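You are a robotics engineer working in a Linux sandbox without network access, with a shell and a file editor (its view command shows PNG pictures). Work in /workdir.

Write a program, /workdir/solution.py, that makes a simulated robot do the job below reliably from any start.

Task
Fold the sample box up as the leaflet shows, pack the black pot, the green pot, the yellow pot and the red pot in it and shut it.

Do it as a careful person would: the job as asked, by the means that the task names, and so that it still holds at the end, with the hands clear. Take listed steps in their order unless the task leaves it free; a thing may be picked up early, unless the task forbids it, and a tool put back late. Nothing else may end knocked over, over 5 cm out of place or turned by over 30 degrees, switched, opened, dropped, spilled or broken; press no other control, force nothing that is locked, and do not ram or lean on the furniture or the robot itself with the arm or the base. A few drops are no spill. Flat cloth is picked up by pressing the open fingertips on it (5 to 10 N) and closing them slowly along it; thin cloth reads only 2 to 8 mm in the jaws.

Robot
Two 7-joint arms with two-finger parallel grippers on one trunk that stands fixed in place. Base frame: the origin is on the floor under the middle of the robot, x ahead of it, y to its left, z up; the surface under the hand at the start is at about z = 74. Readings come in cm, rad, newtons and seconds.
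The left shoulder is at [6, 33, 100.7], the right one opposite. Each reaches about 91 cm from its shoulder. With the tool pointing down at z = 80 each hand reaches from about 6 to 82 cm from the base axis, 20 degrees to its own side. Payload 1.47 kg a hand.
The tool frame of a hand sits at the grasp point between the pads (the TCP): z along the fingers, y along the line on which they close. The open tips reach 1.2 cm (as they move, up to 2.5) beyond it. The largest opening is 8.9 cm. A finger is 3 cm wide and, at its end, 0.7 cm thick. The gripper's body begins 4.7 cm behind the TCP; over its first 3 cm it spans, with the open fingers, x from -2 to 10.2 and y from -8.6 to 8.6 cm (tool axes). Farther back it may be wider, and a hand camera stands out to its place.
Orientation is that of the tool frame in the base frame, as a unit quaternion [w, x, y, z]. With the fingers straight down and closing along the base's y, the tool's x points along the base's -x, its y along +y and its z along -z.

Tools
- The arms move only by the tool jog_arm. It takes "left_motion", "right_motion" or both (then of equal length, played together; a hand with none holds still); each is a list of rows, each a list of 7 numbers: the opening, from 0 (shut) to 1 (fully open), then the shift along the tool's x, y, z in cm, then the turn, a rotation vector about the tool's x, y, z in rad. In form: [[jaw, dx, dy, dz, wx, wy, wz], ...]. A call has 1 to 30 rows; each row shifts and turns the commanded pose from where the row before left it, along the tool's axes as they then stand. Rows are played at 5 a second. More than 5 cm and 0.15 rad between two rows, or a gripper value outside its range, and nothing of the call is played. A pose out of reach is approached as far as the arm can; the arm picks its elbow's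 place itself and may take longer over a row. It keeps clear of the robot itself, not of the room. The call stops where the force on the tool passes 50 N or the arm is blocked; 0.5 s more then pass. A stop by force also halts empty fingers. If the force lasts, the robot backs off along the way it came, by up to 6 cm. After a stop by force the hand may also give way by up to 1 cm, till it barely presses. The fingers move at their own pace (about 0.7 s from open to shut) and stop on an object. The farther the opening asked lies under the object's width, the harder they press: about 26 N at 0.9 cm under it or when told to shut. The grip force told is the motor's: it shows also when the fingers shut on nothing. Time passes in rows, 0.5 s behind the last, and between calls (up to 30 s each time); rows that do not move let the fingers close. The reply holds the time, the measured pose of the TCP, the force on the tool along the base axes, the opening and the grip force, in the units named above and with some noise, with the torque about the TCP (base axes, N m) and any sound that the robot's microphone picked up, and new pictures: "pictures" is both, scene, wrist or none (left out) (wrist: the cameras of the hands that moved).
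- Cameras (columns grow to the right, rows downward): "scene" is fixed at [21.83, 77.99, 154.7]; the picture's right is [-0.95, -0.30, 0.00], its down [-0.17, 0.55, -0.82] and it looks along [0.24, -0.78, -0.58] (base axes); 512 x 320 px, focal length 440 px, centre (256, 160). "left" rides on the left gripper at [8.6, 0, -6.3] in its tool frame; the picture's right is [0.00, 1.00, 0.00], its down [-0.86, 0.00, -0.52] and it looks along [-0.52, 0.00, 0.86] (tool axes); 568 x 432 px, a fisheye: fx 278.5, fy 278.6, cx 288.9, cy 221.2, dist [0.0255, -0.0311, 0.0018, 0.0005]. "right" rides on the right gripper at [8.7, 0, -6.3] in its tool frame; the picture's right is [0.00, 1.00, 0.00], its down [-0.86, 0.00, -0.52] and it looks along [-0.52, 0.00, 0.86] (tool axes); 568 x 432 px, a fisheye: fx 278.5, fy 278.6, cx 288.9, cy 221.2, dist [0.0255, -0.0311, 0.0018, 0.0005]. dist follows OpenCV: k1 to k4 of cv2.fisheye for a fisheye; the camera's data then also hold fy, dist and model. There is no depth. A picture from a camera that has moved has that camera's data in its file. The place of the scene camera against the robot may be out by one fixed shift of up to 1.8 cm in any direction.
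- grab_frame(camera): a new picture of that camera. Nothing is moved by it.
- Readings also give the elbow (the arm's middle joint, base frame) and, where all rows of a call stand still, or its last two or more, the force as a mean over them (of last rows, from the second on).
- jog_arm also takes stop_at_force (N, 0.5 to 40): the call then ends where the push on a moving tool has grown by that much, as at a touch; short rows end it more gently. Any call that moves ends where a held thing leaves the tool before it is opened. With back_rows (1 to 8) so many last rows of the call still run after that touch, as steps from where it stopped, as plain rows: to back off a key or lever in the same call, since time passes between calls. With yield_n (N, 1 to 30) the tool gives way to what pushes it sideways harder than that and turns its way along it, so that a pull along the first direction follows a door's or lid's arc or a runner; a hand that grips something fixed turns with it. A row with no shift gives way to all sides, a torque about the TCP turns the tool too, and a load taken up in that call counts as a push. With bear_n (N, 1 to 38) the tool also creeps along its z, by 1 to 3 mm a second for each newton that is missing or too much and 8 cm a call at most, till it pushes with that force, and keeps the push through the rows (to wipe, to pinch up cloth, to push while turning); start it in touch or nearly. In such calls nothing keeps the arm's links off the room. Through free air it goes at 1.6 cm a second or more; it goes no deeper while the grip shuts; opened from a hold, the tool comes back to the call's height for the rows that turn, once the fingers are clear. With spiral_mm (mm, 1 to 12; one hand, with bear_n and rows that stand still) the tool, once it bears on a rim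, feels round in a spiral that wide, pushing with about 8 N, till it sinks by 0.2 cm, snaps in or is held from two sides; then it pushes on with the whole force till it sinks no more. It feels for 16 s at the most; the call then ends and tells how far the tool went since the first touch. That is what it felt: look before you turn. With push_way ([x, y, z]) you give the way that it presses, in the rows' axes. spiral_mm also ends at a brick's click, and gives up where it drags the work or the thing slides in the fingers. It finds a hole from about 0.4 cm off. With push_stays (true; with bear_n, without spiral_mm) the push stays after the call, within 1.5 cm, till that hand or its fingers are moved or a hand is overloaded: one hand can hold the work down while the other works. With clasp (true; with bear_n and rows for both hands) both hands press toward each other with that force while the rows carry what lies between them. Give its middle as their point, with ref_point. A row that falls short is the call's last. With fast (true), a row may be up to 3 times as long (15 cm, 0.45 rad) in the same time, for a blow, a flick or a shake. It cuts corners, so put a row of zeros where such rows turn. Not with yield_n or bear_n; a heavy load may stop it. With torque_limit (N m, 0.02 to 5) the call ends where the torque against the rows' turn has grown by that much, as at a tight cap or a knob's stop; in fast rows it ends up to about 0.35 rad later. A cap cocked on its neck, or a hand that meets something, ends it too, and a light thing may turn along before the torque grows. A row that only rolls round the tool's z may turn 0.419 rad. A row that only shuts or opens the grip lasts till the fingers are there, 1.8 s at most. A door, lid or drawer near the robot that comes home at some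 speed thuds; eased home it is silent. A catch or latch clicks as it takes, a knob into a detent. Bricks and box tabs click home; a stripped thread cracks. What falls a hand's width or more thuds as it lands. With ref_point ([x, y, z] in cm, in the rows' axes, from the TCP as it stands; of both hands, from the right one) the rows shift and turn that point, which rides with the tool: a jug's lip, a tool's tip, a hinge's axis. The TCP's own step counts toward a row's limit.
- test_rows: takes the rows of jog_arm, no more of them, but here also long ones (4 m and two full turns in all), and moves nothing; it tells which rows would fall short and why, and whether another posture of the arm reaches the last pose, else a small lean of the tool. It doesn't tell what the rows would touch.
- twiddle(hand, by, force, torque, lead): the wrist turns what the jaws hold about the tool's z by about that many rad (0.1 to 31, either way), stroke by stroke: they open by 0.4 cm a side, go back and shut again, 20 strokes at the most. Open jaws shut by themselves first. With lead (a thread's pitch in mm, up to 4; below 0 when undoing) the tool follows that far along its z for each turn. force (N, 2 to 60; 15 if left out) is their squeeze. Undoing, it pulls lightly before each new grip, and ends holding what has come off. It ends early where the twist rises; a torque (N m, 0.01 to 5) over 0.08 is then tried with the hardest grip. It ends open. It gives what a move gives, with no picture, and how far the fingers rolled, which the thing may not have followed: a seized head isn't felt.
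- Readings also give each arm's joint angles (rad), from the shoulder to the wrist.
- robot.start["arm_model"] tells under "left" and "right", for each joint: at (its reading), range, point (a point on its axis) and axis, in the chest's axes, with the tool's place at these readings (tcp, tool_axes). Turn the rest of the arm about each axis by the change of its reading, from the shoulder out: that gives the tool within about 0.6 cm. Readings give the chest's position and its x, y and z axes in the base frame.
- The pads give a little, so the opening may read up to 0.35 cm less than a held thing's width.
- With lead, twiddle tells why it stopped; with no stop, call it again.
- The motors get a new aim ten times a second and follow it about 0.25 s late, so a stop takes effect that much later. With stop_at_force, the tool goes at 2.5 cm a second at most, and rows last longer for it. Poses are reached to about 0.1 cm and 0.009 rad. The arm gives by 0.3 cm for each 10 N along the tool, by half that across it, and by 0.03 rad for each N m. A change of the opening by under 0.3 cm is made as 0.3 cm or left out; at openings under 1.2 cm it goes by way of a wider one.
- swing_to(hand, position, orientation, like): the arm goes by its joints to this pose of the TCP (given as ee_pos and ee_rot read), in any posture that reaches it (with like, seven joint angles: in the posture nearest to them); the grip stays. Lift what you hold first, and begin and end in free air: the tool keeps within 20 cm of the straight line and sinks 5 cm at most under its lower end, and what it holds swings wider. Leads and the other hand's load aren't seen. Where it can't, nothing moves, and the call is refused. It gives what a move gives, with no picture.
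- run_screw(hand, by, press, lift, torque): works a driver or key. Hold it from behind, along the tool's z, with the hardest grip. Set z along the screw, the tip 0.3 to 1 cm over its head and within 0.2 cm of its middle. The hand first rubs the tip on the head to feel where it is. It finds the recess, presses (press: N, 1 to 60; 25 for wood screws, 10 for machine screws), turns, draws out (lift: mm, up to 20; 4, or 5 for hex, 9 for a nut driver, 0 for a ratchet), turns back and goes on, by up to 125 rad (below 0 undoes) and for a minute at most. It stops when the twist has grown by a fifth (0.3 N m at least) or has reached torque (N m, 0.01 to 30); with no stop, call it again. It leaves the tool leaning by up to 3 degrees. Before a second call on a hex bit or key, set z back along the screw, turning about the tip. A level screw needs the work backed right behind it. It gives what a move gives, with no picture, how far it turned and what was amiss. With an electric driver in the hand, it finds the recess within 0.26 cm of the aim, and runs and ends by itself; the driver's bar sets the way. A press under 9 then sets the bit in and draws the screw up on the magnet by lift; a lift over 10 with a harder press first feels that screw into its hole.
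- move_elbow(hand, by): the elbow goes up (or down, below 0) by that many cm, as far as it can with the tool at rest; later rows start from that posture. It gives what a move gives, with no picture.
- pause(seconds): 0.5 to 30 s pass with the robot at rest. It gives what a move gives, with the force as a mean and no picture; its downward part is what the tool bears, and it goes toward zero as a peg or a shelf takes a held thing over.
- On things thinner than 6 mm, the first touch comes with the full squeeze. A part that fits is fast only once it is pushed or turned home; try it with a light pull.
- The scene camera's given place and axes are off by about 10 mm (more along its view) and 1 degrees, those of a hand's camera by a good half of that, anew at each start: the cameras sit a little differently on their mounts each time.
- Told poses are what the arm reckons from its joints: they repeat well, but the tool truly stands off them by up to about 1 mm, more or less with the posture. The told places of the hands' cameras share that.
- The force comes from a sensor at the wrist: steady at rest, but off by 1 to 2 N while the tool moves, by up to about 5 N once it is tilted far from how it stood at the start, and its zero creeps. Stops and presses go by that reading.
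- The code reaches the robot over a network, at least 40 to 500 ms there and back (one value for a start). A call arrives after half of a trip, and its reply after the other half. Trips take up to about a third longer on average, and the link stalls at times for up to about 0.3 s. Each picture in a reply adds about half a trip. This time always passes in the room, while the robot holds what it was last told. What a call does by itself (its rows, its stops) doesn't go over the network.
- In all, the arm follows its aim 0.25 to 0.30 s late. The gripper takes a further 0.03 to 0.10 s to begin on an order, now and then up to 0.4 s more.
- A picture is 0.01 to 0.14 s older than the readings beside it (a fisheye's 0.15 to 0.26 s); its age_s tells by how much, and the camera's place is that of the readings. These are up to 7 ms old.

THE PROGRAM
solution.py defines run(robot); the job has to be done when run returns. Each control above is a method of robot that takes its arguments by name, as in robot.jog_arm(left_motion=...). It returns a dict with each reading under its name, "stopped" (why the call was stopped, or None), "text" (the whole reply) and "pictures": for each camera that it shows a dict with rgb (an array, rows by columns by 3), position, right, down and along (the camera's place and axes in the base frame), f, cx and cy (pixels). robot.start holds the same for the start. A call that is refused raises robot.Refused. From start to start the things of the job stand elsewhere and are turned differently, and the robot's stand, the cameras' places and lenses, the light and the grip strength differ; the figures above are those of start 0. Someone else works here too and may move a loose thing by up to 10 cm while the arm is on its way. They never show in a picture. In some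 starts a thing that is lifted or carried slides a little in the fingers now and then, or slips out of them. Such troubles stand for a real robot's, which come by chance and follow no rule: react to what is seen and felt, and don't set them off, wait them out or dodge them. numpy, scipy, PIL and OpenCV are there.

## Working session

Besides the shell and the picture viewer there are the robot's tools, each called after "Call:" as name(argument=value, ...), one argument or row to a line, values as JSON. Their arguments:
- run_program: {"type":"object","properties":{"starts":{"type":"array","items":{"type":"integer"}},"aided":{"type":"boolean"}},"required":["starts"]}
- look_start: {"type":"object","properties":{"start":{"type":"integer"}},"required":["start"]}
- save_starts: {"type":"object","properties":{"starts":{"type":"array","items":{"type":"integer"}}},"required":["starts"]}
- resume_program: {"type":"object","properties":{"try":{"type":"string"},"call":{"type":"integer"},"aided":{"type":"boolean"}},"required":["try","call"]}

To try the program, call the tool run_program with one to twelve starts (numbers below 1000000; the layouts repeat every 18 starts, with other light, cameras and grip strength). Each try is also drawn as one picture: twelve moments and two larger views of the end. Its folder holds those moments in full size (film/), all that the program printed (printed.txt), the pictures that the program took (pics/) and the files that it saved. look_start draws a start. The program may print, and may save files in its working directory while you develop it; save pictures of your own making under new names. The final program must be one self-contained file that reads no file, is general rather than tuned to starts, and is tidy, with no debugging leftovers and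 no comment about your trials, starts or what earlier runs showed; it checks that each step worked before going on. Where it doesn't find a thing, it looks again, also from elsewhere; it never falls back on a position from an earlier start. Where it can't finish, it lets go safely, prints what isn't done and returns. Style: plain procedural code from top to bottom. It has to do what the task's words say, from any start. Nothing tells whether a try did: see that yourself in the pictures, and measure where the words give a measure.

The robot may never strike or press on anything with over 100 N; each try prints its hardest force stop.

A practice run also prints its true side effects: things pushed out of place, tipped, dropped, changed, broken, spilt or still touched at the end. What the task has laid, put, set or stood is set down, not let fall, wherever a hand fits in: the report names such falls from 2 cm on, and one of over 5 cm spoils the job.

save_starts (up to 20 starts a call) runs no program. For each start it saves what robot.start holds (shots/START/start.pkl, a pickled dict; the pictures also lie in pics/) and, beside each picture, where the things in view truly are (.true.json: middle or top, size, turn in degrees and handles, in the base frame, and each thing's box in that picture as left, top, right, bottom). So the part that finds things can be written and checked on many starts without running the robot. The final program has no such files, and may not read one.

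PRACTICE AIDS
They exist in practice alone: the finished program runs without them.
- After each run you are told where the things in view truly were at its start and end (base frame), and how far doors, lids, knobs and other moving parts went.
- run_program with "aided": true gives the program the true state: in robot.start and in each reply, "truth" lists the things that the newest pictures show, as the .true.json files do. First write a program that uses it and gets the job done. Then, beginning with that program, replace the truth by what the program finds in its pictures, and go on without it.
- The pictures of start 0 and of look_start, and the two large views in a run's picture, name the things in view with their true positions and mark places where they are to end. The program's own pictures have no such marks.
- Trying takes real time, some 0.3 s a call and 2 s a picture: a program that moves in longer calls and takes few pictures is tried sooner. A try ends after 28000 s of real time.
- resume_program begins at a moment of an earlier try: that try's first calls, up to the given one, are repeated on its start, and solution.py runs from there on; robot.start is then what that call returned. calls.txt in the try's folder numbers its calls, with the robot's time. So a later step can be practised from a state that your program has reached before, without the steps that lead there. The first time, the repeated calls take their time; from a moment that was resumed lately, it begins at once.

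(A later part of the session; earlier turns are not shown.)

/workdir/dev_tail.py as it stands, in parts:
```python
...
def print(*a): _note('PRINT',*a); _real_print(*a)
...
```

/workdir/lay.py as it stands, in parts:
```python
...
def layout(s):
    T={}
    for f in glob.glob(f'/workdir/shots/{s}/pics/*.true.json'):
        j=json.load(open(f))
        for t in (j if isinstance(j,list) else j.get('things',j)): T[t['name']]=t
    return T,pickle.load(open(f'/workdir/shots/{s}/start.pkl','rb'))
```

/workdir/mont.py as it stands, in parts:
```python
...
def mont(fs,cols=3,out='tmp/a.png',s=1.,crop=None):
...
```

```bash
cd /workdir; cat lib1.py
```

```text
import numpy as np, cv2, pickle, re
from scipy.spatial.transform import Rotation as Rot
S={'log':[],'out':[]}
def print(*a): S['out'].append(' '.join(str(x) for x in a))
HANDS=('left','right')
DOWN=np.array([[-1,0,0],[0,1,0],[0,0,-1.]])
def Rz(a): return Rot.from_euler('z',a,degrees=True).as_matrix()
def Ry(a): return Rot.from_euler('y',a,degrees=True).as_matrix()
def Rx(a): return Rot.from_euler('x',a,degrees=True).as_matrix()
def pose(h):
    r=S['r']; q=r[h+'_ee_rot']
    return np.array(r[h+'_ee_pos'],float), Rot.from_quat([q[1],q[2],q[3],q[0]]).as_matrix()
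def begin(robot):
    S['O']=np.zeros(3); S['B']=np.eye(3); S['side']=1; S['robot']=robot; S['model']=robot.start.get('arm_model') or pickle.load(open('/workdir/shots/6/start.pkl','rb'))['arm_model']; S['r']=robot.start; S['n']=0
    S['cmd']={h:(*pose(h),min(1.,robot.start[h+'_grip_width']/8.88)) for h in HANDS}
def sync(h):
    S['cmd'][h]=(*pose(h),S['cmd'][h][2])
def note(r,tag,hs):
    S['r']=r; S['n']+=1
    s=f"{S['n']} t={r['clock']} {tag}"
    for h in hs:
        p,R=pose(h); c=S['cmd'][h]
        s+=f" | {h[0]} tip={np.round(tip(h),2).tolist()} e={np.round(p-c[0],2).tolist()} {np.degrees(Rot.from_matrix(R.T@c[1]).magnitude()):.1f} F={r[h+'_force']} w={r[h+'_grip_width']} q={np.round(r[h+'_joint angles'],1).tolist()}"
    if r['stopped']: s+=' STOP '+str(r['stopped'])[11:80]
    for l in r['text'].split('\n'):
        if not any(l.startswith(k) for k in ('left_','right_','chest','clock','stopped in')) and 'joints allow' not in l: s+=' ## '+l
    if r.get('truth') and r.get('pictures'): s+=' '+state(r)
    print(s)
    S['log'].append((tag,{k:v for k,v in r.items()},dict(S['cmd'])))
def save():
    pickle.dump(S['log'],open('log.pkl','wb')); open('out.txt','w').write('\n'.join(S['out']))
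def move(tag='',step=4.,turn=0.14,**kw):
    """left/right: a list of key poses (p,R,jaw)"""
    keys={h:kw.pop(h) for h in HANDS if h in kw}
    keys={h:(k if isinstance(k,list) else [k]) for h,k in keys.items()}
    rows={h:[] for h in keys}; cur={h:S['cmd'][h] for h in keys}; way={h:[] for h in keys}
    for i in range(max(len(k) for k in keys.values())):
        n=1; goal={}
        for h,k in keys.items():
            p,R,j=k[min(i,len(k)-1)]; p=np.array(p,float); p0,R0,j0=cur[h]
            w=Rot.from_matrix(R0.T@R).as_rotvec(); goal[h]=(p,R,j,w)
            n=max(n,int(np.ceil(np.linalg.norm(p-p0)/step-1e-6)),int(np.ceil(np.linalg.norm(w)/turn-1e-6)))
        for h in keys:
            p,R,j,w=goal[h]; p0,Rc,j0=cur[h]
            for m in range(n):
                rows[h].append([float(x) for x in [j,*(Rc.T@(p-p0)/n),*(w/n)]]); Rc=Rc@Rot.from_rotvec(w/n).as_matrix()
                way[h].append((p0+(p-p0)*(m+1)/n,Rc,j))
            cur[h]=(p,R,j)
    S['last']=list(keys)[-1]; N=len(next(iter(rows.values()))); pics=kw.pop('pictures',None)
    for a in range(0,N,30):
        extra={'pictures':pics} if pics and a+30>=N else {}
        r=S['robot'].jog_arm(**{h+'_motion':rows[h][a:a+30] for h in rows},**kw,**extra)
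        S['r']=r; m=re.search(r'in row (\d+)',r['stopped'] or '')
        for h in rows:
            before=S['cmd'][h]; S['cmd'][h]=way[h][min(a+29,N-1)]
            if m and 'as far along' in r['stopped']:
                k=a+int(m.group(1))-1; A=way[h][k-1] if k>a else before; Bk=way[h][k]; d=Bk[0]-A[0]
                if d@d>1e-8:
                    u=(pose(h)[0]-A[0])@d/(d@d)
                    S['cmd'][h]=(A[0]+u*d,A[1]@Rot.from_rotvec(u*Rot.from_matrix(A[1].T@Bk[1]).as_rotvec()).as_matrix(),Bk[2])
                else: S['cmd'][h]=Bk
            elif r['stopped'] or 'bear_n' in kw or 'yield_n' in kw: sync(h)
        note(r,tag,list(rows))
        if r['stopped']: break
    return r
def rest(t=0.5,tag='rest'):
    r=S['robot'].pause(seconds=t); note(r,tag,[S.get('last','right')]); return r
def grab(c):
    r=S['robot'].grab_frame(camera=c); S['log'].append(('grab',dict(r),dict(S['cmd']))); return r
def hinges(r):
    return {t['name'][11:]:t['now'] for t in r.get('truth',[]) if 'now' in t} 

AB={'right side':'sR','left side':'sL','right front ear':'eRF','left front ear':'eLF','right back ear':'eRB','left back ear':'eLB','front wall':'fw','wall top':'wt','inner wall':'iw','back wall':'bw','lid':'lid','lid flap':'flap','right lid wing':'wR','left lid wing':'wL'}
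def state(r):
    H=hinges(r); s=' '.join(f'{a}={H[n]:.0f}' for n,a in AB.items() if n in H and abs(H[n])>0.7)
    for t in r['truth']:
        if t['name']=='sample box': s+=f" box={np.round(S['B'].T@(np.array(t['centre'])-S['O']),1).tolist()},{t['yaw']},{t['tilt']}"
    return s
def set_frame(x,y,yaw):
    side=1 if np.cos(np.radians(yaw))>0 else -1
    S['side']=side; S['O']=np.array([x,y,74.]); S['B']=Rz(yaw)@np.diag([side,1,1])
    S['L'],S['F']=HANDS if side>0 else HANDS[::-1]
def truth_frame(r):
    for t in r['truth']:
        if t['name']=='sample box': set_frame(*t['centre'][:2],t['yaw'])
def reach(j): return 2.52-5.5+np.sqrt(5.5**2-((j*8.89-1.8)/2)**2)
def tip(h):
    p,R=pose(h); return S['B'].T@(p+R[:,2]*reach(min(1,S['r'][h+'_grip_width']/8.89))-S['O'])
def ori(cam,lx=0,ly=0):
    """camera azimuth; the hand leans by lx, ly degrees toward +x, +y"""
    v=np.array([-ly,lx,0.]); return Rot.from_rotvec(v,degrees=True).as_matrix()@Rz(cam+180)@DOWN
def at(p,R,j=0.,off=(0,0,0)):
    """pose that puts the point off (tool axes, from the middle of the tips) at p (box frame)"""
    t=np.array(p,float)-R@(np.array(off,float)+[0,0,reach(j)])
    return (S['O']+S['B']@t,S['B']@R@np.diag([1,S['side'],1]),j)
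def swing(h,k,like,tag='swing'):
    q=Rot.from_matrix(k[1]).as_quat()
    r=S['robot'].swing_to(hand=h,position=[float(x) for x in k[0]],orientation=[float(x) for x in (q[3],*q[:3])],like=[float(x) for x in like])
    S['cmd'][h]=(k[0],k[1],S['cmd'][h][2]); note(r,tag,[h]); return r
def mv(tag,L=None,F=None,**kw):
    if L is not None: kw[S['L']]=L
    if F is not None: kw[S['F']]=F
    return move(tag,**kw)
def look(*cams):
    for c in cams:
        r=grab(S.get(c,c)); print('   look',c,state(r) if r.get('truth') else '')
def sd(a): return np.sin(np.radians(a))
def cd(a): return np.cos(np.radians(a))
def free(tag,L=None,F=None,**kw):
    """move in free air, rest, and take the measured pose as the commanded one"""
    ks={}
    for n,k in (('L',L),('F',F)):
        if k is not None:
            k=k if isinstance(k,list) else [k]; ks[n]=k+[k[-1]]*2
    r=mv(tag,**ks,**kw)
    for n in ks:
        h=S[n]; p,R=pose(h)
        if np.linalg.norm(p-S['cmd'][h][0])>.1 or Rot.from_matrix(R.T@S['cmd'][h][1]).magnitude()>.01: sync(h)
    return r
def truth(r=None):
    for t in (r or S['log'][-1][1])['truth']:
        if t['name']=='sample box': return S['B'].T@(np.array(t['centre'])-S['O'])
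HOME=[0.2,0.1,0.4,2.0,0,1.0,0.6]
GIVE=np.array([.4,1.1,1.3,1.1,3,1.7,8])*1e-5
Z=np.array([0,0,1.])
def give(n,F):
    """how far the fingertips yield to a force F on them (box frame)"""
    h=S[n]; m=S['model'][h]; R=np.eye(3); t=np.array(S['r']['chest position'],float); P=[]; A=[]
    for p,a,q0,q in zip(np.array(m['point']),np.array(m['axis']),m['at'],S['r'][h+'_joint angles']):
        P.append(R@p+t); A.append(R@a); D=Rot.from_rotvec(a*(q-q0)).as_matrix(); t=t+R@(p-D@p); R=R@D
    J=np.cross(A,S['O']+S['B']@tip(h)-np.array(P))@S['B']
    return J.T@(GIVE*(J@np.array(F,float)))+.025*np.array(F,float)
def force(n): return S['B'].T@np.array(S['r'][S[n]+'_force'])
def up(n,dz):
    p,R,j=S['cmd'][S[n]]; return (p+[0,0,dz],R,j)
def support(R,d,j=0.):
    """the corner of the shut pads' ends that leads along d (tool axes)"""
    t=R.T@np.array(d,float)
    return np.array([1.5*np.clip(t[0]*20,-1,1),.45*np.clip(t[1]*20,-1,1),0])
def on(p,R,j=0.):
    return at(p,R,j,support(R,-Z))
def press(n,p,R,j=0.,f=25):
    p=np.array(p,float)
    mv('press',**{n:[on(p+[0,0,.1],R,j)]+[on(p-give(n,Z*f),R,j)]*3},step=.5)
def lift(n,hinge,out,width,R,f=11,upto=60,drop=1.4,last=True):
    hinge=np.array([*hinge,0.]); out=np.array([*out,0.]); off=support(R,-out)
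    P=lambda w,z,d=0:at(hinge+out*w+Z*z+d,R,0,off)
    mv('feel',**{n:[P(width-1.5,.5)]+[P(width-1.5,.3,-give(n,6*Z))]*3},step=1)
    z0=tip(S[n])[2]-.2
    mv('lift0',**{n:[P(width-1.5,z0+.7),P(width+.5,z0+.7)]+[P(width+.5,z0)]*3},step=1)
    z1=2*z0-tip(S[n])[2]; d=-give(n,out*f)-.35*Z
    mv('lift0',**{n:[P(width+.5,z1),P(width+.1,z1),P(width-.2,z1-.05)]+[P(width,z1,d)]*4},step=.5)
    arc=[P(width*cd(a),z0-.3+width*sd(a),-give(n,f*(out*cd(a*.5)+Z*sd(a*.5)))) for a in np.linspace(0,upto,16)[1:]]
    mv('lift1',**{n:arc+arc[-1:]})
    assert force(n)@out>1.5
    mv('lift2',**{n:[P(width*.8,width*sd(upto)-.5),P(width+.4,width*sd(upto)-.5),P(width+.4,.7),P(width+.4,.7)]},step=1.5)
    if last: mv('lift3',**{n:[P(width*cd(a),max(.7,width*sd(a)-drop),-give(n,5*out)) for a in np.linspace(22,80,11)]})
def fold(n,hinge,out,r,angles,Rs,hold=0,f=None):
    hinge=np.array([*hinge,.15]); out=np.array([*out,0.]); ks=[]
    for a,R in zip(angles,Rs):
        u=out*cd(a)+Z*sd(a); nn=out*sd(a)-Z*cd(a)
        ks.append(at(hinge+r*u+.15*nn-give(n,nn*(f(a) if f else 0)),R,0,support(R,-nn)))
    mv('fold',**{n:ks+[ks[-1]]*2})
    if hold: rest(hold)
def side(s,W,H):
    w=1 if W=='L' else -1
    Rw=ori(0); Rh=ori(-30*w,-10*s,-15*w); out=np.array([s,0.]); off=support(Rw,[-s,0,0])
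    a=at([s*13.55,0,9],Rw,0,off); b=at([s*13.55,0,1.5],Rw,0,off)
    free('over',**{W:[a,b],H:[on([-3.5*s,0,9],Rh),on([-3.5*s,0,1.5],Rh)]})
    press(H,[-3.5*s,0,0.3],Rh)
    lift(W,(8.15*s,0),out,5.,Rw)
    A=np.arange(90,151,6); Rs=[ori(w*(s<0)*min(30,a-84),0,w*min(15,(a-84)*.6)) for a in A]
    fold(W,(8.15*s,0),out,3.6,A,Rs,hold=20,f=lambda a:4.5+max(0,a-130)*.3); look('scene')
    fold(W,(8.15*s,0),out,3.6,[130,110,90,75],[Rs[-1]]*4)
    mv('off',**{W:up(W,7),H:up(H,9)}); look('scene')
def ear(n,s,e,amax=166,z=.9,r=3.6):
    hinge=np.array([s*8.15,e*8.32,z]); ks=[]
    for a in [-45,-20,0,*np.linspace(0,amax,17)[1:]]:
        u=np.array([-s*sd(a),e*cd(a),0]); nn=np.array([s*cd(a),e*sd(a),0]); R=ori(0,-s*10*np.clip((a-70)/60,0,1),e*10)
        t=R.T@nn; p=hinge+r*u+nn*(.15+1.5*abs(t[0])+.5*abs(t[1]))
        ks.append((p,R))
    p,R=ks[0]
    free('ear0',**{n:[at(p+6.5*Z,R)]+[at(p+z*Z,R) for z in (5,3.5,1.5,0)]})
    mv('ear',**{n:[at(*k) for k in ks[1:]+[ks[-1]]*12]}); look(n)
    p,R=ks[-10]
    mv('ear2',**{n:[at(*k) for k in (ks[-3],ks[-5],ks[-7],ks[-9],ks[-10],(p+6.5*Z,R))]}); look(n)
def square(n,s,y,R):
    off=support(R,[-s,0,0]); P=lambda x,z:at([s*x,y,z],R,0,off)
    free('sq',**{n:[P(10.5,7.5),P(10.5,5.5),P(10.5,3.5)]})
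    mv('sq',**{n:[P(9.5,3.5),P(8.8,3.5),P(8.3,3.5)]+[P(8.0,3.5)]*3+[P(9.5,3.5),P(9.5,7.5)]}); look(n)
def chain(t1,wt,iw,r):
    """point r along the inner wall's outer face"""
    d=lambda a:np.array([0,-cd(a),sd(a)]); t=t1+wt+iw
    return np.array([0,-8.65,.15])+5.1*d(t1)+.68*d(t1+wt)+r*d(t)+.15*d(t-90)
def resume(robot,x=43.3,y=.1,yaw=0):
    begin(robot); set_frame(x,y,yaw)
    free('resync',L=up('L',4),F=up('F',4))
def front_up():
    R=ori(-90); out=np.array([0,-1.,0]); off=support(R,-out); P=lambda y,z,f=(0,0,0):at(np.array([0,y,z])-give('F',f),R,0,off)
    free('over',F=[up('F',2),P(-17.6,8),P(-17.6,1.5)])
    lift('F',(0,-14.1),(0,-1),5.05,R,last=False)
    ks=[]
    for t in range(20,189,8):
        t1=np.interp(t,[50,90,165],[0,32,90]); wt=np.interp(t,[20,60],[0,12])
        p=chain(t1,wt,t-t1-wt,4.72)-1.5*Z if t<90 else chain(t1,wt,t-t1-wt,3.2)
        ks.append(P(p[1],max(.7,p[2]),(0,-4*sd(t)-2*(t<50),4*max(0,-cd(t)))))
    mv('raise',F=ks+ks[-1:]*2); look('scene')
    mv('back',F=[ks[-4],ks[-7],ks[-10],P(-15,8),P(-15,2.5)],step=2); look('scene')
def front_iron():
    R=ori(-90); out=np.array([0,-1.,0]); off=support(R,-out); P=lambda y,z,f=(0,0,0):at(np.array([0,y,z])-give('F',f),R,0,off)
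    mv('push',F=[P(-8.8-5.8*cd(a),5.95*sd(a)-1.6,(0,-4,0)) for a in range(42,91,8)]+[P(-8.8,z,(0,-4,0)) for z in (5,5.7,6.4,6.4,6.4)]); look('scene')
    for A in ((0,10,20,30,45),(55,65,75,85,90)):
        ks=[P(-8.65+1.2*sd(a),max(5.4,5.25+1.2*cd(a)),np.interp(a,[0,20,90],[8,18,28])*np.array([0,-cd(a*.85),sd(a*.85)])) for a in A]
        mv('iron',F=ks+ks[-1:]*3); look('scene')
    mv('back',F=[P(-7.8,6.5),P(-9.5,8),P(-12,10),P(-12,11)],step=1); look('scene')
def front_pinch(r=3.2):
    ks=[]
    for t in range(120,271,5):
        t1=np.interp(t,[135,200],[50,90]); wt=np.interp(t,[135,200,270],[42,55,90]); p=chain(t1,wt,t-t1-wt,r)
        w=min(5.4,p[1]+8.8+np.clip((235-t)/25,0,1.4)) if t>180 else 5.4
        ks.append(at(p-give('F',4*Z),ori(0,0,-15*np.clip((255-t)/50,0,1)),w/8.89,[0,-w/2-.45*(t<180),0]))
    free('over',F=[(ks[0][0]+3*Z,*ks[0][1:]),ks[0]])
    for part in (ks[1:15],ks[15:23],ks[23:]): mv('roll',F=part+part[-1:]*2); look('scene')
    p,R,j=S['cmd'][S['F']]
    mv('pinch',F=[(p,R,0)]*4); look('scene')
    mv('pinch',F=[(p-Z*z,R,0) for z in (.2,.4,.6,.8,.8,.8)]); look('scene')
    mv('open',F=[(p,R,.4)]*3+[(p+7*Z,R,.4)]); look('scene')
def wing(s,W,H,amax=162,y=23.5):
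    w=1 if W=='L' else -1
    Rw=ori(0); Rh=ori(-30*w,-10*s,-15*w); out=np.array([s,0.]); off=support(Rw,[-s,0,0])
    a=at([s*11,y,9],Rw,0,off); b=at([s*10.6,y,1.5],Rw,0,off)
    apart()
    free('over',**{W:[at([s*11,y+8*w,11],Rw,0,off),a,a,b],H:[on([-3.2*s,y-9*w,11],Rh),on([-3.2*s,y-9*w,11],Rh),on([-3.2*s,y-w,9],Rh),on([-3.2*s,y-w,1.5],Rh)]})
    press(H,[-3.2*s,y-w,0.3],Rh)
    lift(W,(7.72*s,y),out,4.33,Rw,f=12); look('scene')
    A=np.linspace(90,amax,13); Rs=[ori(w*(s<0)*min(30,a-84),0,w*min(15,(a-84)*.6)) for a in A]
    fold(W,(7.72*s,y),out,3.0,A,Rs,hold=3,f=lambda a:5); look(W)
    fold(W,(7.72*s,y),out,3.0,[140,120,100,80],[Rs[-1]]*4)
    mv('off',**{W:up(W,7),H:up(H,9)}); look('scene')

def shift(n,d):
    p,R,j=S['cmd'][S[n]]; return (p+S['B']@np.array(d,float),R,j)
def apart():
    mv('apart',L=shift('L',[0,8,max(0,11-tip(S['L'])[2])]),F=shift('F',[0,-8,max(0,11-tip(S['F'])[2])]))
def flap(amax,r=3.):
    R=ori(90); Rh=ori(0,0,-20); out=np.array([0,1.]); off=support(R,[0,-1,0]); P=lambda y,z:at([0,y,z],R,0,off)
    apart()
    free('over',L=[P(36,11),P(33,9),P(33,1.5)],F=[on([0,15,11],Rh),on([0,20,9],Rh),on([0,20,1.5],Rh)])
    press('F',[0,20,.3],Rh)
    lift('L',(0,30.07),out,4.33,R,f=11); look('scene')
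    A=np.linspace(90,amax,13)
    fold('L',(0,30.07),out,r,A,[R]*13,f=lambda a:5); look('L')
    fold('L',(0,30.07),out,r,[a for a in (140,120,100,80,60) if a<amax],[R]*5)
    mv('off',L=shift('L',[0,2,7]),F=up('F',9)); look('scene')
def lift(n,hinge,out,width,R,f=13,upto=54,drop=1.4,last=True,Ra=None):
    hinge=np.array([*hinge,0.]); out=np.array([*out,0.]); Ra=Ra or (lambda a:R)
    P=lambda w,z,d=0,R=R:at(hinge+out*w+Z*z+d,R,0,support(R,-out))
    mv('feel',**{n:[P(width-1.5,.5)]+[P(width-1.5,.3,-give(n,6*Z))]*3},step=1)
    z0=tip(S[n])[2]-.2
    mv('lift0',**{n:[P(width-1.5,z0+.7),P(width+.6,z0+.7)]+[P(width+.6,z0)]*3},step=1)
    z1=2*z0-tip(S[n])[2]; F0=force(n)
    for w in (width,width-.25,width-.5):
        mv('edge',**{n:[P(w+.2,z1),P(w,z1),P(w,z1,-give(n,out*3))]+[P(w,z1,-give(n,out*6))]*3},step=.5)
        if (force(n)-F0)@out>3: break
    hinge=hinge+out*((tip(S[n])-hinge)@out-1.5-width); print('   edge',hinge.round(2))
    mv('lift0',**{n:[P(width,z1,-give(n,out*f*.6)-.25*Z)]*3},step=.5)
    def arc(A):
        ks=[]
        for a in A:
            u=out*cd(a)+Z*sd(a); t=out*sd(a)-Z*cd(a)
            ks.append(P(width*cd(a),z1-.3+width*sd(a),-give(n,f*u+min(4,a/4)*t)))
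        mv('lift1',**{n:ks+ks[-1:]*2}); look(n)
    arc([0,4,8]); arc([12,16,20]); arc([24,28,32]); arc(np.linspace(36,upto,7))
    assert force(n)@out>1.5
    R0=R; R=Ra(upto)
    mv('lift2',**{n:[P(width*.8,width*sd(upto)-.5),P(width+.4,width*sd(upto)-.5),P(width+.4,width*sd(upto)-.5,0,R),P(width+.4,.7,0,R),P(width+.4,.7,0,R)]},step=1.5)
    if last: mv('lift3',**{n:[P(width*cd(a),max(.7,width*sd(a)-drop),-give(n,5*out),Ra(max(a,upto))) for a in np.linspace(22,80,11)]})
def wing(s,W,H,amax=162,y=23.5,hx=4.2):
    w=1 if W=='L' else -1
    Rw=ori(0); Rh=ori(-30*w,-10*s,-20*w); out=np.array([s,0.]); off=support(Rw,[-s,0,0])
    a=at([s*11,y,9],Rw,0,off); b=at([s*10.6,y,1.5],Rw,0,off)
    apart()
    free('over',**{W:[at([s*11,y+8*w,11],Rw,0,off),a,a,b],H:[on([-hx*s,y-9*w,11],Rh),on([-hx*s,y-9*w,11],Rh),on([-hx*s,y-w,9],Rh),on([-hx*s,y-w,1.5],Rh)]})
    press(H,[-hx*s,y-w,0.3],Rh,f=30)
    Ra=lambda a:ori(w*(s<0)*np.interp(a,[30,80],[0,30]),0,w*np.interp(a,[60,100],[0,15]))
    lift(W,(7.72*s,y),out,4.33,Rw,Ra=Ra); look('scene')
    A=np.linspace(90,amax,13); Rs=[Ra(a) for a in A]
    fold(W,(7.72*s,y),out,3.0,A,Rs,hold=3,f=lambda a:5); look(W)
    fold(W,(7.72*s,y),out,3.0,[140,120,100,80],[Rs[-1]]*4)
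    mv('off',**{W:up(W,7),H:up(H,9)}); look('scene')
def lidpt(bw,lid,d,flap=0,r=0):
    """point on the outer face: d along the lid, then r along the flap"""
    u=lambda a:np.array([0,cd(a),sd(a)])
    return np.array([0,8.66,.15])+5.1*u(bw)+d*u(bw+lid)+r*u(bw+lid+flap)+.15*u(bw+lid+flap-90)
def raise_lid():
    R=ori(90); Rh=ori(0,0,-25); off=support(R,[0,-1,0]); P=lambda p:at(p,R,0,off)
    apart()
    free('over',L=[P([0,36,11]),P([0,34,9]),P([0,34,2])],F=[on([0,-3,11],Rh),on([0,-3,4],Rh),on([0,-3,1.5],Rh)])
    press('F',[0,-3,.3],Rh)
    mv('raise',L=[P([0,32.5,2]),P([0,31,2])]+[P(lidpt(a*.75,a*.25,16.31,80,2)) for a in range(0,41,4)]); look('scene')
    mv('raise',L=[P(lidpt(a*.75,a*.25,16.31,80,2)) for a in range(44,81,4)]); look('scene')
    mv('raise',L=[P(lidpt(a*.75,a*.25,16.31,80,2)) for a in range(84,121,4)]); look('scene')
    mv('raise',L=[P(lidpt(a*.75,a*.25,16.31,70,2)+[0,1,1]) for a in range(110,39,-10)]); look('scene')
def raise_lid():
    R=ori(90); Rh=ori(-90,0,-15); off=support(R,[0,-1,0]); P=lambda y,z:at([0,y,z],R,0,off)
    apart()
    free('over',L=[P(36,11),P(34,9),P(34,2),P(34,.5)],F=[on([0,-3,11],Rh),on([0,-1,4],Rh),on([0,-1,1.5],Rh)])
    press('F',[0,-1,.3],Rh)
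    Q=lambda a,r=21.1:P(8.66+r*cd(a),.4+r*sd(a)-np.interp(a,[15,55],[0,2.5]))
    mv('raise',L=[P(32.5,.5),P(31.5,.5),P(30.6,.5),P(30.2,.5)]+[Q(a) for a in range(0,21,2)]); look('scene')
    mv('raise',L=[Q(a) for a in range(24,61,4)]); look('scene')
    mv('raise',L=[Q(a) for a in range(64,101,4)]); look('scene')
    mv('raise',L=[Q(a,23) for a in range(90,39,-10)]); look('scene')
    mv('off',L=shift('L',[0,4,6]),F=up('F',10)); look('scene')
def raise_lid(top=75):
    Rh=ori(-90,0,-15); u=lambda a:np.array([0,cd(a),sd(a)])
    def K(a,T,j,r=1.8,pull=0): return at(np.array([0,8.66,.15])+(21.41+pull)*u(a)+r*u(T),ori(0,0,90-T),j)
    apart()
    free('over',L=[K(0,68,.4,11),K(0,68,.4,6),K(0,68,.4,4),K(0,68,.4)],F=[on([0,-3,11],Rh),on([0,-1,4],Rh),on([0,-1,1.5],Rh)])
    press('F',[0,-1,.3],Rh)
    mv('pinch',L=[K(0,68,0)]*3); look('L')
    T=lambda a:np.interp(a,[0,45,top],[68,113,122])
    for A in (np.linspace(0,30,11),np.linspace(33,top,15),np.linspace(top,35,10)):
        mv('raise',L=[K(a,T(a),0,pull=.15) for a in A]+[K(A[-1],T(A[-1]),0,pull=.15)]*2); look('scene')
    mv('open',L=[K(35,T(35),.4)]*3+[K(35,T(35),.4,7)],F=up('F',0)); look('scene')
    mv('off',F=up('F',10)); look('scene')
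def lid_up():
    R=ori(90); Rh=ori(-90,0,-15); off=support(R,[0,-1,0]); P=lambda y,z:at([0,y,z],R,0,off)
    Q=lambda a,r=21.4:P(8.66+r*cd(a),.15+r*sd(a)-2.5)
    free('over',L=[P(34,20),P(32,6.5)],F=[on([0,-1,4],Rh),on([0,-1,1.5],Rh)])
    press('F',[0,-1,.3],Rh)
    mv('raise',L=[Q(a) for a in range(24,61,4)]); look('scene')
    mv('raise',L=[Q(a) for a in range(64,97,4)]); look('scene')
    mv('raise',L=[Q(a,21.6) for a in range(90,29,-10)]); look('scene')
    mv('off',L=shift('L',[0,4,6]),F=up('F',12)); look('scene')
def pot(n,xy,goal):
    R=ori(0); p=S['B'].T@(np.array([*xy,74.])-S['O']); g=np.array([*goal,.3]); K=lambda p,z,j:at(p+Z*z,R,.45)[:2]+(j,)
    free('to',**{n:[up(n,max(0,15-tip(S[n])[2])),K(p,15,.8),K(p,3,.8),K(p,.6,.8)]})
    mv('grip',**{n:[K(p,.6,.33)]*4}); mv('lift',**{n:[K(p,3,.33),K(p,9,.33)]+[K(p,9,.33)]*3})
    mv('put',**{n:[K(g,9,.33),K(g,2,.33)]+[K(g,.55,.33)]*3})
    mv('open',**{n:[K(g,.55,.55)]*3+[K(g,4,.55),K(g,15,.55)]})
def lid_at(psi,d,lean):
    R=ori(90,0,lean); u=np.array([0,-cd(psi),sd(psi)]); nn=np.array([0,sd(psi),cd(psi)])
    return at(np.array([0,8.66,5.25])+d*u+.15*nn,R,0,support(R,-nn))
def lid_over():
    R=ori(90); off=support(R,[0,-1,0]); P=lambda y,z:at([0,y,z],R,0,off)
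    Q=lambda a,r=21.4:P(8.66+r*cd(a),.15+r*sd(a)-2.5)
    free('over',L=[P(34,20),P(31,8)],F=[up('F',2),at([0,-22,12],ori(-90,0,-15))])
    mv('raise',L=[Q(a) for a in range(28,93,4)]); look('scene')
    for A in (range(80,54,-5),range(50,39,-5),range(35,24,-5)):
        mv('over',L=[lid_at(a,np.interp(a,[25,80],[10.5,13.8]),np.interp(a,[50,80],[15,0])) for a in [*A,A[-1],A[-1]]]); look('scene','F')
def tuck():
    R=ori(-90,0,-10); off=support(R,[0,1,0]); P=lambda y,z:at([0,y,z],R,0,off)
    free('over',F=[P(-13,9),P(-10.5,7.6)])
    mv('tuck',F=[P(-9.2,7.5),P(-8.6,6.9),P(-8,6.4),P(-7.5,6.1),P(-7.2,6)]+[P(-7.2,6)]*2,step=.5); look('scene','F')
    for A in ((23,21,19,17),(15,14,13)):
        mv('over',L=[lid_at(a,10.5,15) for a in [*A,A[-1],A[-1]]]); look('scene','F')
    mv('away',F=[P(-9,6.5),P(-13,9),P(-22,12)]); look('F')
    mv('over',L=[lid_at(a,11.5,15) for a in (10,7,4,2,0,-1,-2,-2,-2)]); look('F')
    mv('off',L=[up('L',1),up('L',8)],step=1); look('F'); rest(10); look('F','scene')
```

```bash
cd /workdir; tail -n 60 solution.py; cat lay.py mont.py pr.sh; ls runs | tail -n 5; ls runs/$(ls runs | tail -n 1); ls shots/6 shots/6/pics; cat shots/6/pics/*scene.true.json | head -c 4000
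```

```text
    apart()
    free('over',L=[P(36,11),P(34,9),P(34,2),P(34,.5)],F=[on([0,-3,11],Rh),on([0,-1,4],Rh),on([0,-1,1.5],Rh)])
    press('F',[0,-1,.3],Rh)
    Q=lambda a,r=21.1:P(8.66+r*cd(a),.4+r*sd(a)-np.interp(a,[15,55],[0,2.5]))
    mv('raise',L=[P(32.5,.5),P(31.5,.5),P(30.6,.5),P(30.2,.5)]+[Q(a) for a in range(0,21,2)]); look('scene')
    mv('raise',L=[Q(a) for a in range(24,61,4)]); look('scene')
    mv('raise',L=[Q(a) for a in range(64,101,4)]); look('scene')
    mv('raise',L=[Q(a,23) for a in range(90,39,-10)]); look('scene')
    mv('off',L=shift('L',[0,4,6]),F=up('F',10)); look('scene')
def raise_lid(top=75):
    Rh=ori(-90,0,-15); u=lambda a:np.array([0,cd(a),sd(a)])
    def K(a,T,j,r=1.8,pull=0): return at(np.array([0,8.66,.15])+(21.41+pull)*u(a)+r*u(T),ori(0,0,90-T),j)
    apart()
    free('over',L=[K(0,68,.4,11),K(0,68,.4,6),K(0,68,.4,4),K(0,68,.4)],F=[on([0,-3,11],Rh),on([0,-1,4],Rh),on([0,-1,1.5],Rh)])
    press('F',[0,-1,.3],Rh)
    mv('pinch',L=[K(0,68,0)]*3); look('L')
    T=lambda a:np.interp(a,[0,45,top],[68,113,122])
    for A in (np.linspace(0,30,11),np.linspace(33,top,15),np.linspace(top,35,10)):
        mv('raise',L=[K(a,T(a),0,pull=.15) for a in A]+[K(A[-1],T(A[-1]),0,pull=.15)]*2); look('scene')
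    mv('open',L=[K(35,T(35),.4)]*3+[K(35,T(35),.4,7)],F=up('F',0)); look('scene')
    mv('off',F=up('F',10)); look('scene')
def lid_up():
    R=ori(90); Rh=ori(-90,0,-15); off=support(R,[0,-1,0]); P=lambda y,z:at([0,y,z],R,0,off)
    Q=lambda a,r=21.4:P(8.66+r*cd(a),.15+r*sd(a)-2.5)
    free('over',L=[P(34,20),P(32,6.5)],F=[on([0,-1,4],Rh),on([0,-1,1.5],Rh)])
    press('F',[0,-1,.3],Rh)
    mv('raise',L=[Q(a) for a in range(24,61,4)]); look('scene')
    mv('raise',L=[Q(a) for a in range(64,97,4)]); look('scene')
    mv('raise',L=[Q(a,21.6) for a in range(90,29,-10)]); look('scene')
    mv('off',L=shift('L',[0,4,6]),F=up('F',12)); look('scene')
def pot(n,xy,goal):
    R=ori(0); p=S['B'].T@(np.array([*xy,74.])-S['O']); g=np.array([*goal,.3]); K=lambda p,z,j:at(p+Z*z,R,.45)[:2]+(j,)
    free('to',**{n:[up(n,max(0,15-tip(S[n])[2])),K(p,15,.8),K(p,3,.8),K(p,.6,.8)]})
    mv('grip',**{n:[K(p,.6,.33)]*4}); mv('lift',**{n:[K(p,3,.33),K(p,9,.33)]+[K(p,9,.33)]*3})
    mv('put',**{n:[K(g,9,.33),K(g,2,.33)]+[K(g,.55,.33)]*3})
    mv('open',**{n:[K(g,.55,.55)]*3+[K(g,4,.55),K(g,15,.55)]})
def lid_at(psi,d,lean):
    R=ori(90,0,lean); u=np.array([0,-cd(psi),sd(psi)]); nn=np.array([0,sd(psi),cd(psi)])
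    return at(np.array([0,8.66,5.25])+d*u+.15*nn,R,0,support(R,-nn))
def lid_over():
    R=ori(90); off=support(R,[0,-1,0]); P=lambda y,z:at([0,y,z],R,0,off)
    Q=lambda a,r=21.4:P(8.66+r*cd(a),.15+r*sd(a)-2.5)
    free('over',L=[P(34,20),P(31,8)],F=[up('F',2),at([0,-22,12],ori(-90,0,-15))])
    mv('raise',L=[Q(a) for a in range(28,93,4)]); look('scene')
    for A in (range(80,54,-5),range(50,39,-5),range(35,24,-5)):
        mv('over',L=[lid_at(a,np.interp(a,[25,80],[10.5,13.8]),np.interp(a,[50,80],[15,0])) for a in [*A,A[-1],A[-1]]]); look('scene','F')
def tuck():
    R=ori(-90,0,-10); off=support(R,[0,1,0]); P=lambda y,z:at([0,y,z],R,0,off)
    free('over',F=[P(-13,9),P(-10.5,7.6)])
    mv('tuck',F=[P(-9.2,7.5),P(-8.6,6.9),P(-8,6.4),P(-7.5,6.1),P(-7.2,6)]+[P(-7.2,6)]*2,step=.5); look('scene','F')
    for A in ((23,21,19,17),(15,14,13)):
        mv('over',L=[lid_at(a,10.5,15) for a in [*A,A[-1],A[-1]]]); look('scene','F')
    mv('away',F=[P(-9,6.5),P(-13,9),P(-22,12)]); look('F')
    mv('over',L=[lid_at(a,11.5,15) for a in (10,7,4,2,0,-1,-2,-2,-2)]); look('F')
    mv('off',L=[up('L',1),up('L',8)],step=1); look('F'); rest(10); look('F','scene')
def run(robot):
  try:
    begin(robot); set_frame(43.3,.1,-.7); L,F=S['L'],S['F']
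    tuck()
  finally: save()
import json,glob,pickle,numpy as np
def layout(s):
    T={}
    for f in glob.glob(f'/workdir/shots/{s}/pics/*.true.json'):
        j=json.load(open(f))
        for t in (j if isinstance(j,list) else j.get('things',j)): T[t['name']]=t
    return T,pickle.load(open(f'/workdir/shots/{s}/start.pkl','rb'))
import sys,glob
from PIL import Image, ImageDraw
def mont(fs,cols=3,out='tmp/a.png',s=1.,crop=None):
    ims=[Image.open(f).convert('RGB') for f in fs]
    if crop: ims=[i.crop(crop) for i in ims]
    w=int(max(i.width for i in ims)*s);h=int(max(i.height for i in ims)*s)
    W=Image.new('RGB',(w*cols,h*((len(ims)+cols-1)//cols)))
    for j,(im,f) in enumerate(zip(ims,fs)):
        im=im.resize((int(im.width*s),int(im.height*s)),Image.LANCZOS); ImageDraw.Draw(im).text((3,3),f.split('/')[-1][:-4],fill=(255,255,0))
        W.paste(im,((j%cols)*w,(j//cols)*h))
    W.save(out)
if __name__=='__main__':
    d=sorted(glob.glob(f'runs/{int(sys.argv[1]):03d}_*'))[0]
    fs=[f for f in sorted(glob.glob(d+'/pics/*.png')) if not f.split('/')[-1].startswith('000')]
    fs=eval('fs['+sys.argv[2]+']') if ':' in sys.argv[2] else [fs[int(i)] for i in sys.argv[2].split(',')]
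    print(len(fs)); mont(fs,int(sys.argv[3]),s=float(sys.argv[4]),crop=eval(sys.argv[5]) if len(sys.argv)>5 else None)
#!/bin/bash
# pr.sh run [from] [to]
d=$(ls -d runs/$(printf %03d $1)_* | head -1)
sed -n "${2:-1},${3:-\$}p" $d/out.txt | sed -E 's/ q=\[[^]]*\]//g; s/, /,/g; s/## stops so far[^#]*//; s/ w=0.0//g; s/ t=[0-9.]*//' | grep -E "${G:-.}" | cut -c1-${W:-230}
034_start6
035_start6
036_start6
037_start6
038_start6
calls.txt
film
film.png
log.pkl
out.txt
pics
printed.txt
solution.py
shots/6:
pics
start.pkl

shots/6/pics:
000_left.json
000_left.png
000_left.true.json
000_right.json
000_right.png
000_right.true.json
000_scene.json
000_scene.png
000_scene.true.json
{"time_s": 0.0, "things": [{"name": "sample box", "centre": [43.3, 0.1, 74.1], "size": [16.3, 17.3, 0.3], "yaw": 0.0, "tilt": 0, "foot_top_z": [74.0, 74.3], "box": [187, 148, 282, 220]}, {"name": "black pot", "centre": [64.6, 12.4, 75.2], "size": [4.0, 4.0, 2.5], "yaw": 44.0, "tilt": 0, "foot_top_z": [74.0, 76.5], "box": [304, 117, 322, 135]}, {"name": "sample box inside", "top": [43.3, 0.3, 74.3], "size": [13.6, 13.6], "yaw": 0.0}, {"name": "green pot", "centre": [66.7, -5.2, 75.2], "size": [4.0, 4.0, 2.5], "yaw": 45.0, "tilt": 0, "foot_top_z": [74.0, 76.5], "box": [340, 166, 361, 188]}, {"name": "yellow pot", "centre": [63.0, -26.1, 75.2], "size": [4.0, 4.0, 2.5], "yaw": 1.0, "tilt": 0, "foot_top_z": [74.0, 76.5], "box": [364, 251, 390, 279]}, {"name": "red pot", "centre": [66.8, -14.3, 75.2], "size": [4.0, 4.0, 2.5], "yaw": 59.0, "tilt": 0, "foot_top_z": [74.0, 76.5], "box": [357, 198, 380, 221]}, {"name": "sample box inner wall", "centre": [43.3, -16.9, 74.1], "handles": [[43.3, -18.6, 74.1]], "moves": "turns", "axis": [-1.0, 0.0, 0.0], "pivot": [43.3, -14.3, 74.1], "now": -0.0, "shut_open": [90.0, 0.0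], "box": [204, 228, 295, 267]}, {"name": "sample box wall top", "centre": [43.3, -14.0, 74.1], "moves": "turns", "axis": [-1.0, 0.0, 0.0], "pivot": [43.3, -13.7, 74.1], "now": -0.0, "shut_open": [90.0, 0.0], "box": [203, 225, 288, 243]}, {"name": "sample box front wall", "centre": [43.3, -11.1, 74.1], "moves": "turns", "axis": [-1.0, 0.0, 0.0], "pivot": [43.3, -8.6, 74.1], "now": -0.0, "shut_open": [90.0, 0.0], "box": [198, 205, 290, 242]}, {"name": "sample box left front ear", "centre": [32.6, -11.1, 74.1], "handles": [[33.6, -13.4, 74.1]], "moves": "turns", "axis": [-1.0, 0.0, 0.0], "pivot": [32.5, -8.2, 74.1], "now": -0.0, "shut_open": [90.0, 0.0], "box": [172, 218, 200, 248]}, {"name": "sample box right front ear", "centre": [54.0, -11.2, 74.1], "handles": [[53.5, -13.4, 74.1]], "moves": "turns", "axis": [-1.0, 0.0, 0.0], "pivot": [54.1, -8.2, 74.1], "now": -0.0, "shut_open": [90.0, 0.0], "box": [283, 200, 312, 228]}, {"name": "sample box left back ear", "centre": [32.6, 11.3, 74.1], "handles": [[33.7, 13.5, 74.1]], "moves": "turns", "axis": [1.0, 0.0, 0.0], "pivot": [32.6, 8.5, 74.1], "now": 0.0, "shut_open": [90.0, 0.0], "box": [164, 143, 186, 163]}, {"name": "sample box back wall", "centre": [43.3, 11.3, 74.1], "moves": "turns", "axis": [1.0, 0.0, 0.0], "pivot": [43.3, 8.8, 74.1], "now": -0.0, "shut_open": [90.0, 0.0], "box": [185, 136, 261, 159]}, {"name": "sample box left lid wing", "centre": [33.7, 22.4, 74.1], "handles": [[32.2, 23.6, 74.1]], "moves": "turns", "axis": [0.0, 1.0, 0.0], "pivot": [35.7, 22.1, 74.1], "now": 0.0, "shut_open": [90.0, 0.0], "box": [164, 105, 187, 143]}, {"name": "sample box lid", "centre": [43.4, 22.0, 74.1], "moves": "turns", "axis": [1.0, 0.0, 0.0], "pivot": [43.4, 13.9, 74.1], "now": 0.0, "shut_open": [90.0, 0.0], "box": [180, 98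, 242, 144]}, {"name": "sample box left side", "centre": [32.6, 0.1, 74.1], "moves": "turns", "axis": [0.0, 1.0, 0.0], "pivot": [35.2, 0.1, 74.1], "now": -0.0, "shut_open": [90.0, 0.0], "box": [164, 160, 198, 223]}]}
```

```bash
cd /workdir; python -c "
from mont import mont
mont([f'shots/{s}/pics/000_scene.png' for s in (0,1,3,6,11,13,14,17,8)],3,'tmp/a.png',1.0)
mont([f'shots/{s}/pics/000_{c}.png' for s in (0,6) for c in ('left','right')],2,'tmp/b.png',1.0)
"; python - <<'E'
from lay import layout
import numpy as np
for s in range(18):
    T,st=layout(s); b=T['sample box']
    others=[n for n in T if not n.startswith('sample box') and 'pot' not in n]
    print(s,b['centre'][:2],b['yaw'],[(n[0],*T[n]['centre'][:2]) for n in T if 'pot' in n],[(n,T[n].get('centre'),T[n].get('size'),T[n].get('yaw')) for n in others])
E
```

```text
0 [45.7, -18.5] -165.0 [('b', 66.4, -24.6), ('g', 64.5, 5.4), ('y', 66.0, -0.9), ('r', 62.6, -13.9)] []
1 [34.7, -13.6] -6.0 [('b', 54.8, -4.4), ('g', 50.2, 19.9), ('y', 55.1, 7.9), ('r', 54.4, -12.2)] []
2 [46.2, -13.4] 0.0 [('b', 69.9, -6.7), ('g', 63.2, -4.7), ('y', 64.3, -19.2), ('r', 73.7, -26.8)] []
3 [35.7, -0.2] -160.0 [('b', 55.9, 1.4), ('g', 58.6, 11.6), ('y', 54.5, 21.3), ('r', 58.2, -12.2)] []
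4 [39.1, -7.7] -4.0 [('b', 57.5, 8.1), ('g', 49.9, -28.2), ('y', 56.9, -6.9), ('r', 57.3, -14.6)] []
5 [44.7, -10.9] 10.0 [('b', 58.7, -27.6), ('g', 63.7, -5.5), ('y', 67.7, -15.5), ('r', 63.7, 9.7)] []
6 [43.3, 0.1] 0.0 [('b', 64.6, 12.4), ('g', 66.7, -5.2), ('y', 63.0, -26.1), ('r', 66.8, -14.3)] []
7 [39.3, -18.8] -7.0 [('b', 58.4, -6.6), ('g', 60.9, 0.4), ('y', 58.0, 14.6), ('r', 61.5, -19.0)] []
8 [53.3, -1.5] -5.0 [('b', 71.9, 27.8), ('g', 72.4, 18.6), ('y', 70.5, 11.5), ('r', 72.0, -6.2)] []
9 [47.1, -9.7] 4.0 [('b', 65.4, 15.4), ('g', 57.2, 31.3), ('y', 64.9, 4.4), ('r', 67.0, -8.9)] []
10 [44.6, 6.8] -15.0 [('b', 67.5, 26.3), ('g', 66.8, 17.1), ('y', 66.2, -0.7), ('r', 65.8, -12.4)] []
11 [42.7, -3.5] 27.0 [('b', 63.3, -2.4), ('g', 56.6, 14.0), ('y', 59.6, 5.0), ('r', 56.8, -26.5)] []
12 [39.5, -10.8] -15.0 [('b', 61.7, 2.3), ('g', 59.2, 19.3), ('y', 63.2, -13.3), ('r', 58.0, -23.8)] []
13 [36.3, -13.9] -162.0 [('b', 43.8, 9.2), ('g', 50.7, 16.6), ('y', 57.4, -2.9), ('r', 56.7, -14.2)] []
14 [50.5, -0.4] 39.0 [('b', 69.9, 11.7), ('g', 70.6, 4.1), ('y', 74.0, -8.3), ('r', 71.5, -14.5)] []
15 [36.5, 7.3] -9.0 [('b', 56.6, 15.7), ('g', 62.5, 5.8), ('y', 63.5, 27.3), ('r', 59.7, -6.1)] []
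16 [50.8, -6.3] 13.0 [('b', 65.7, 23.7), ('g', 69.6, 4.1), ('y', 73.1, -9.9), ('r', 76.0, -18.0)] []
17 [44.5, -11.1] 153.0 [('b', 51.6, 14.6), ('g', 66.6, -2.3), ('y', 47.0, 28.6), ('r', 65.7, -13.6)] []
```

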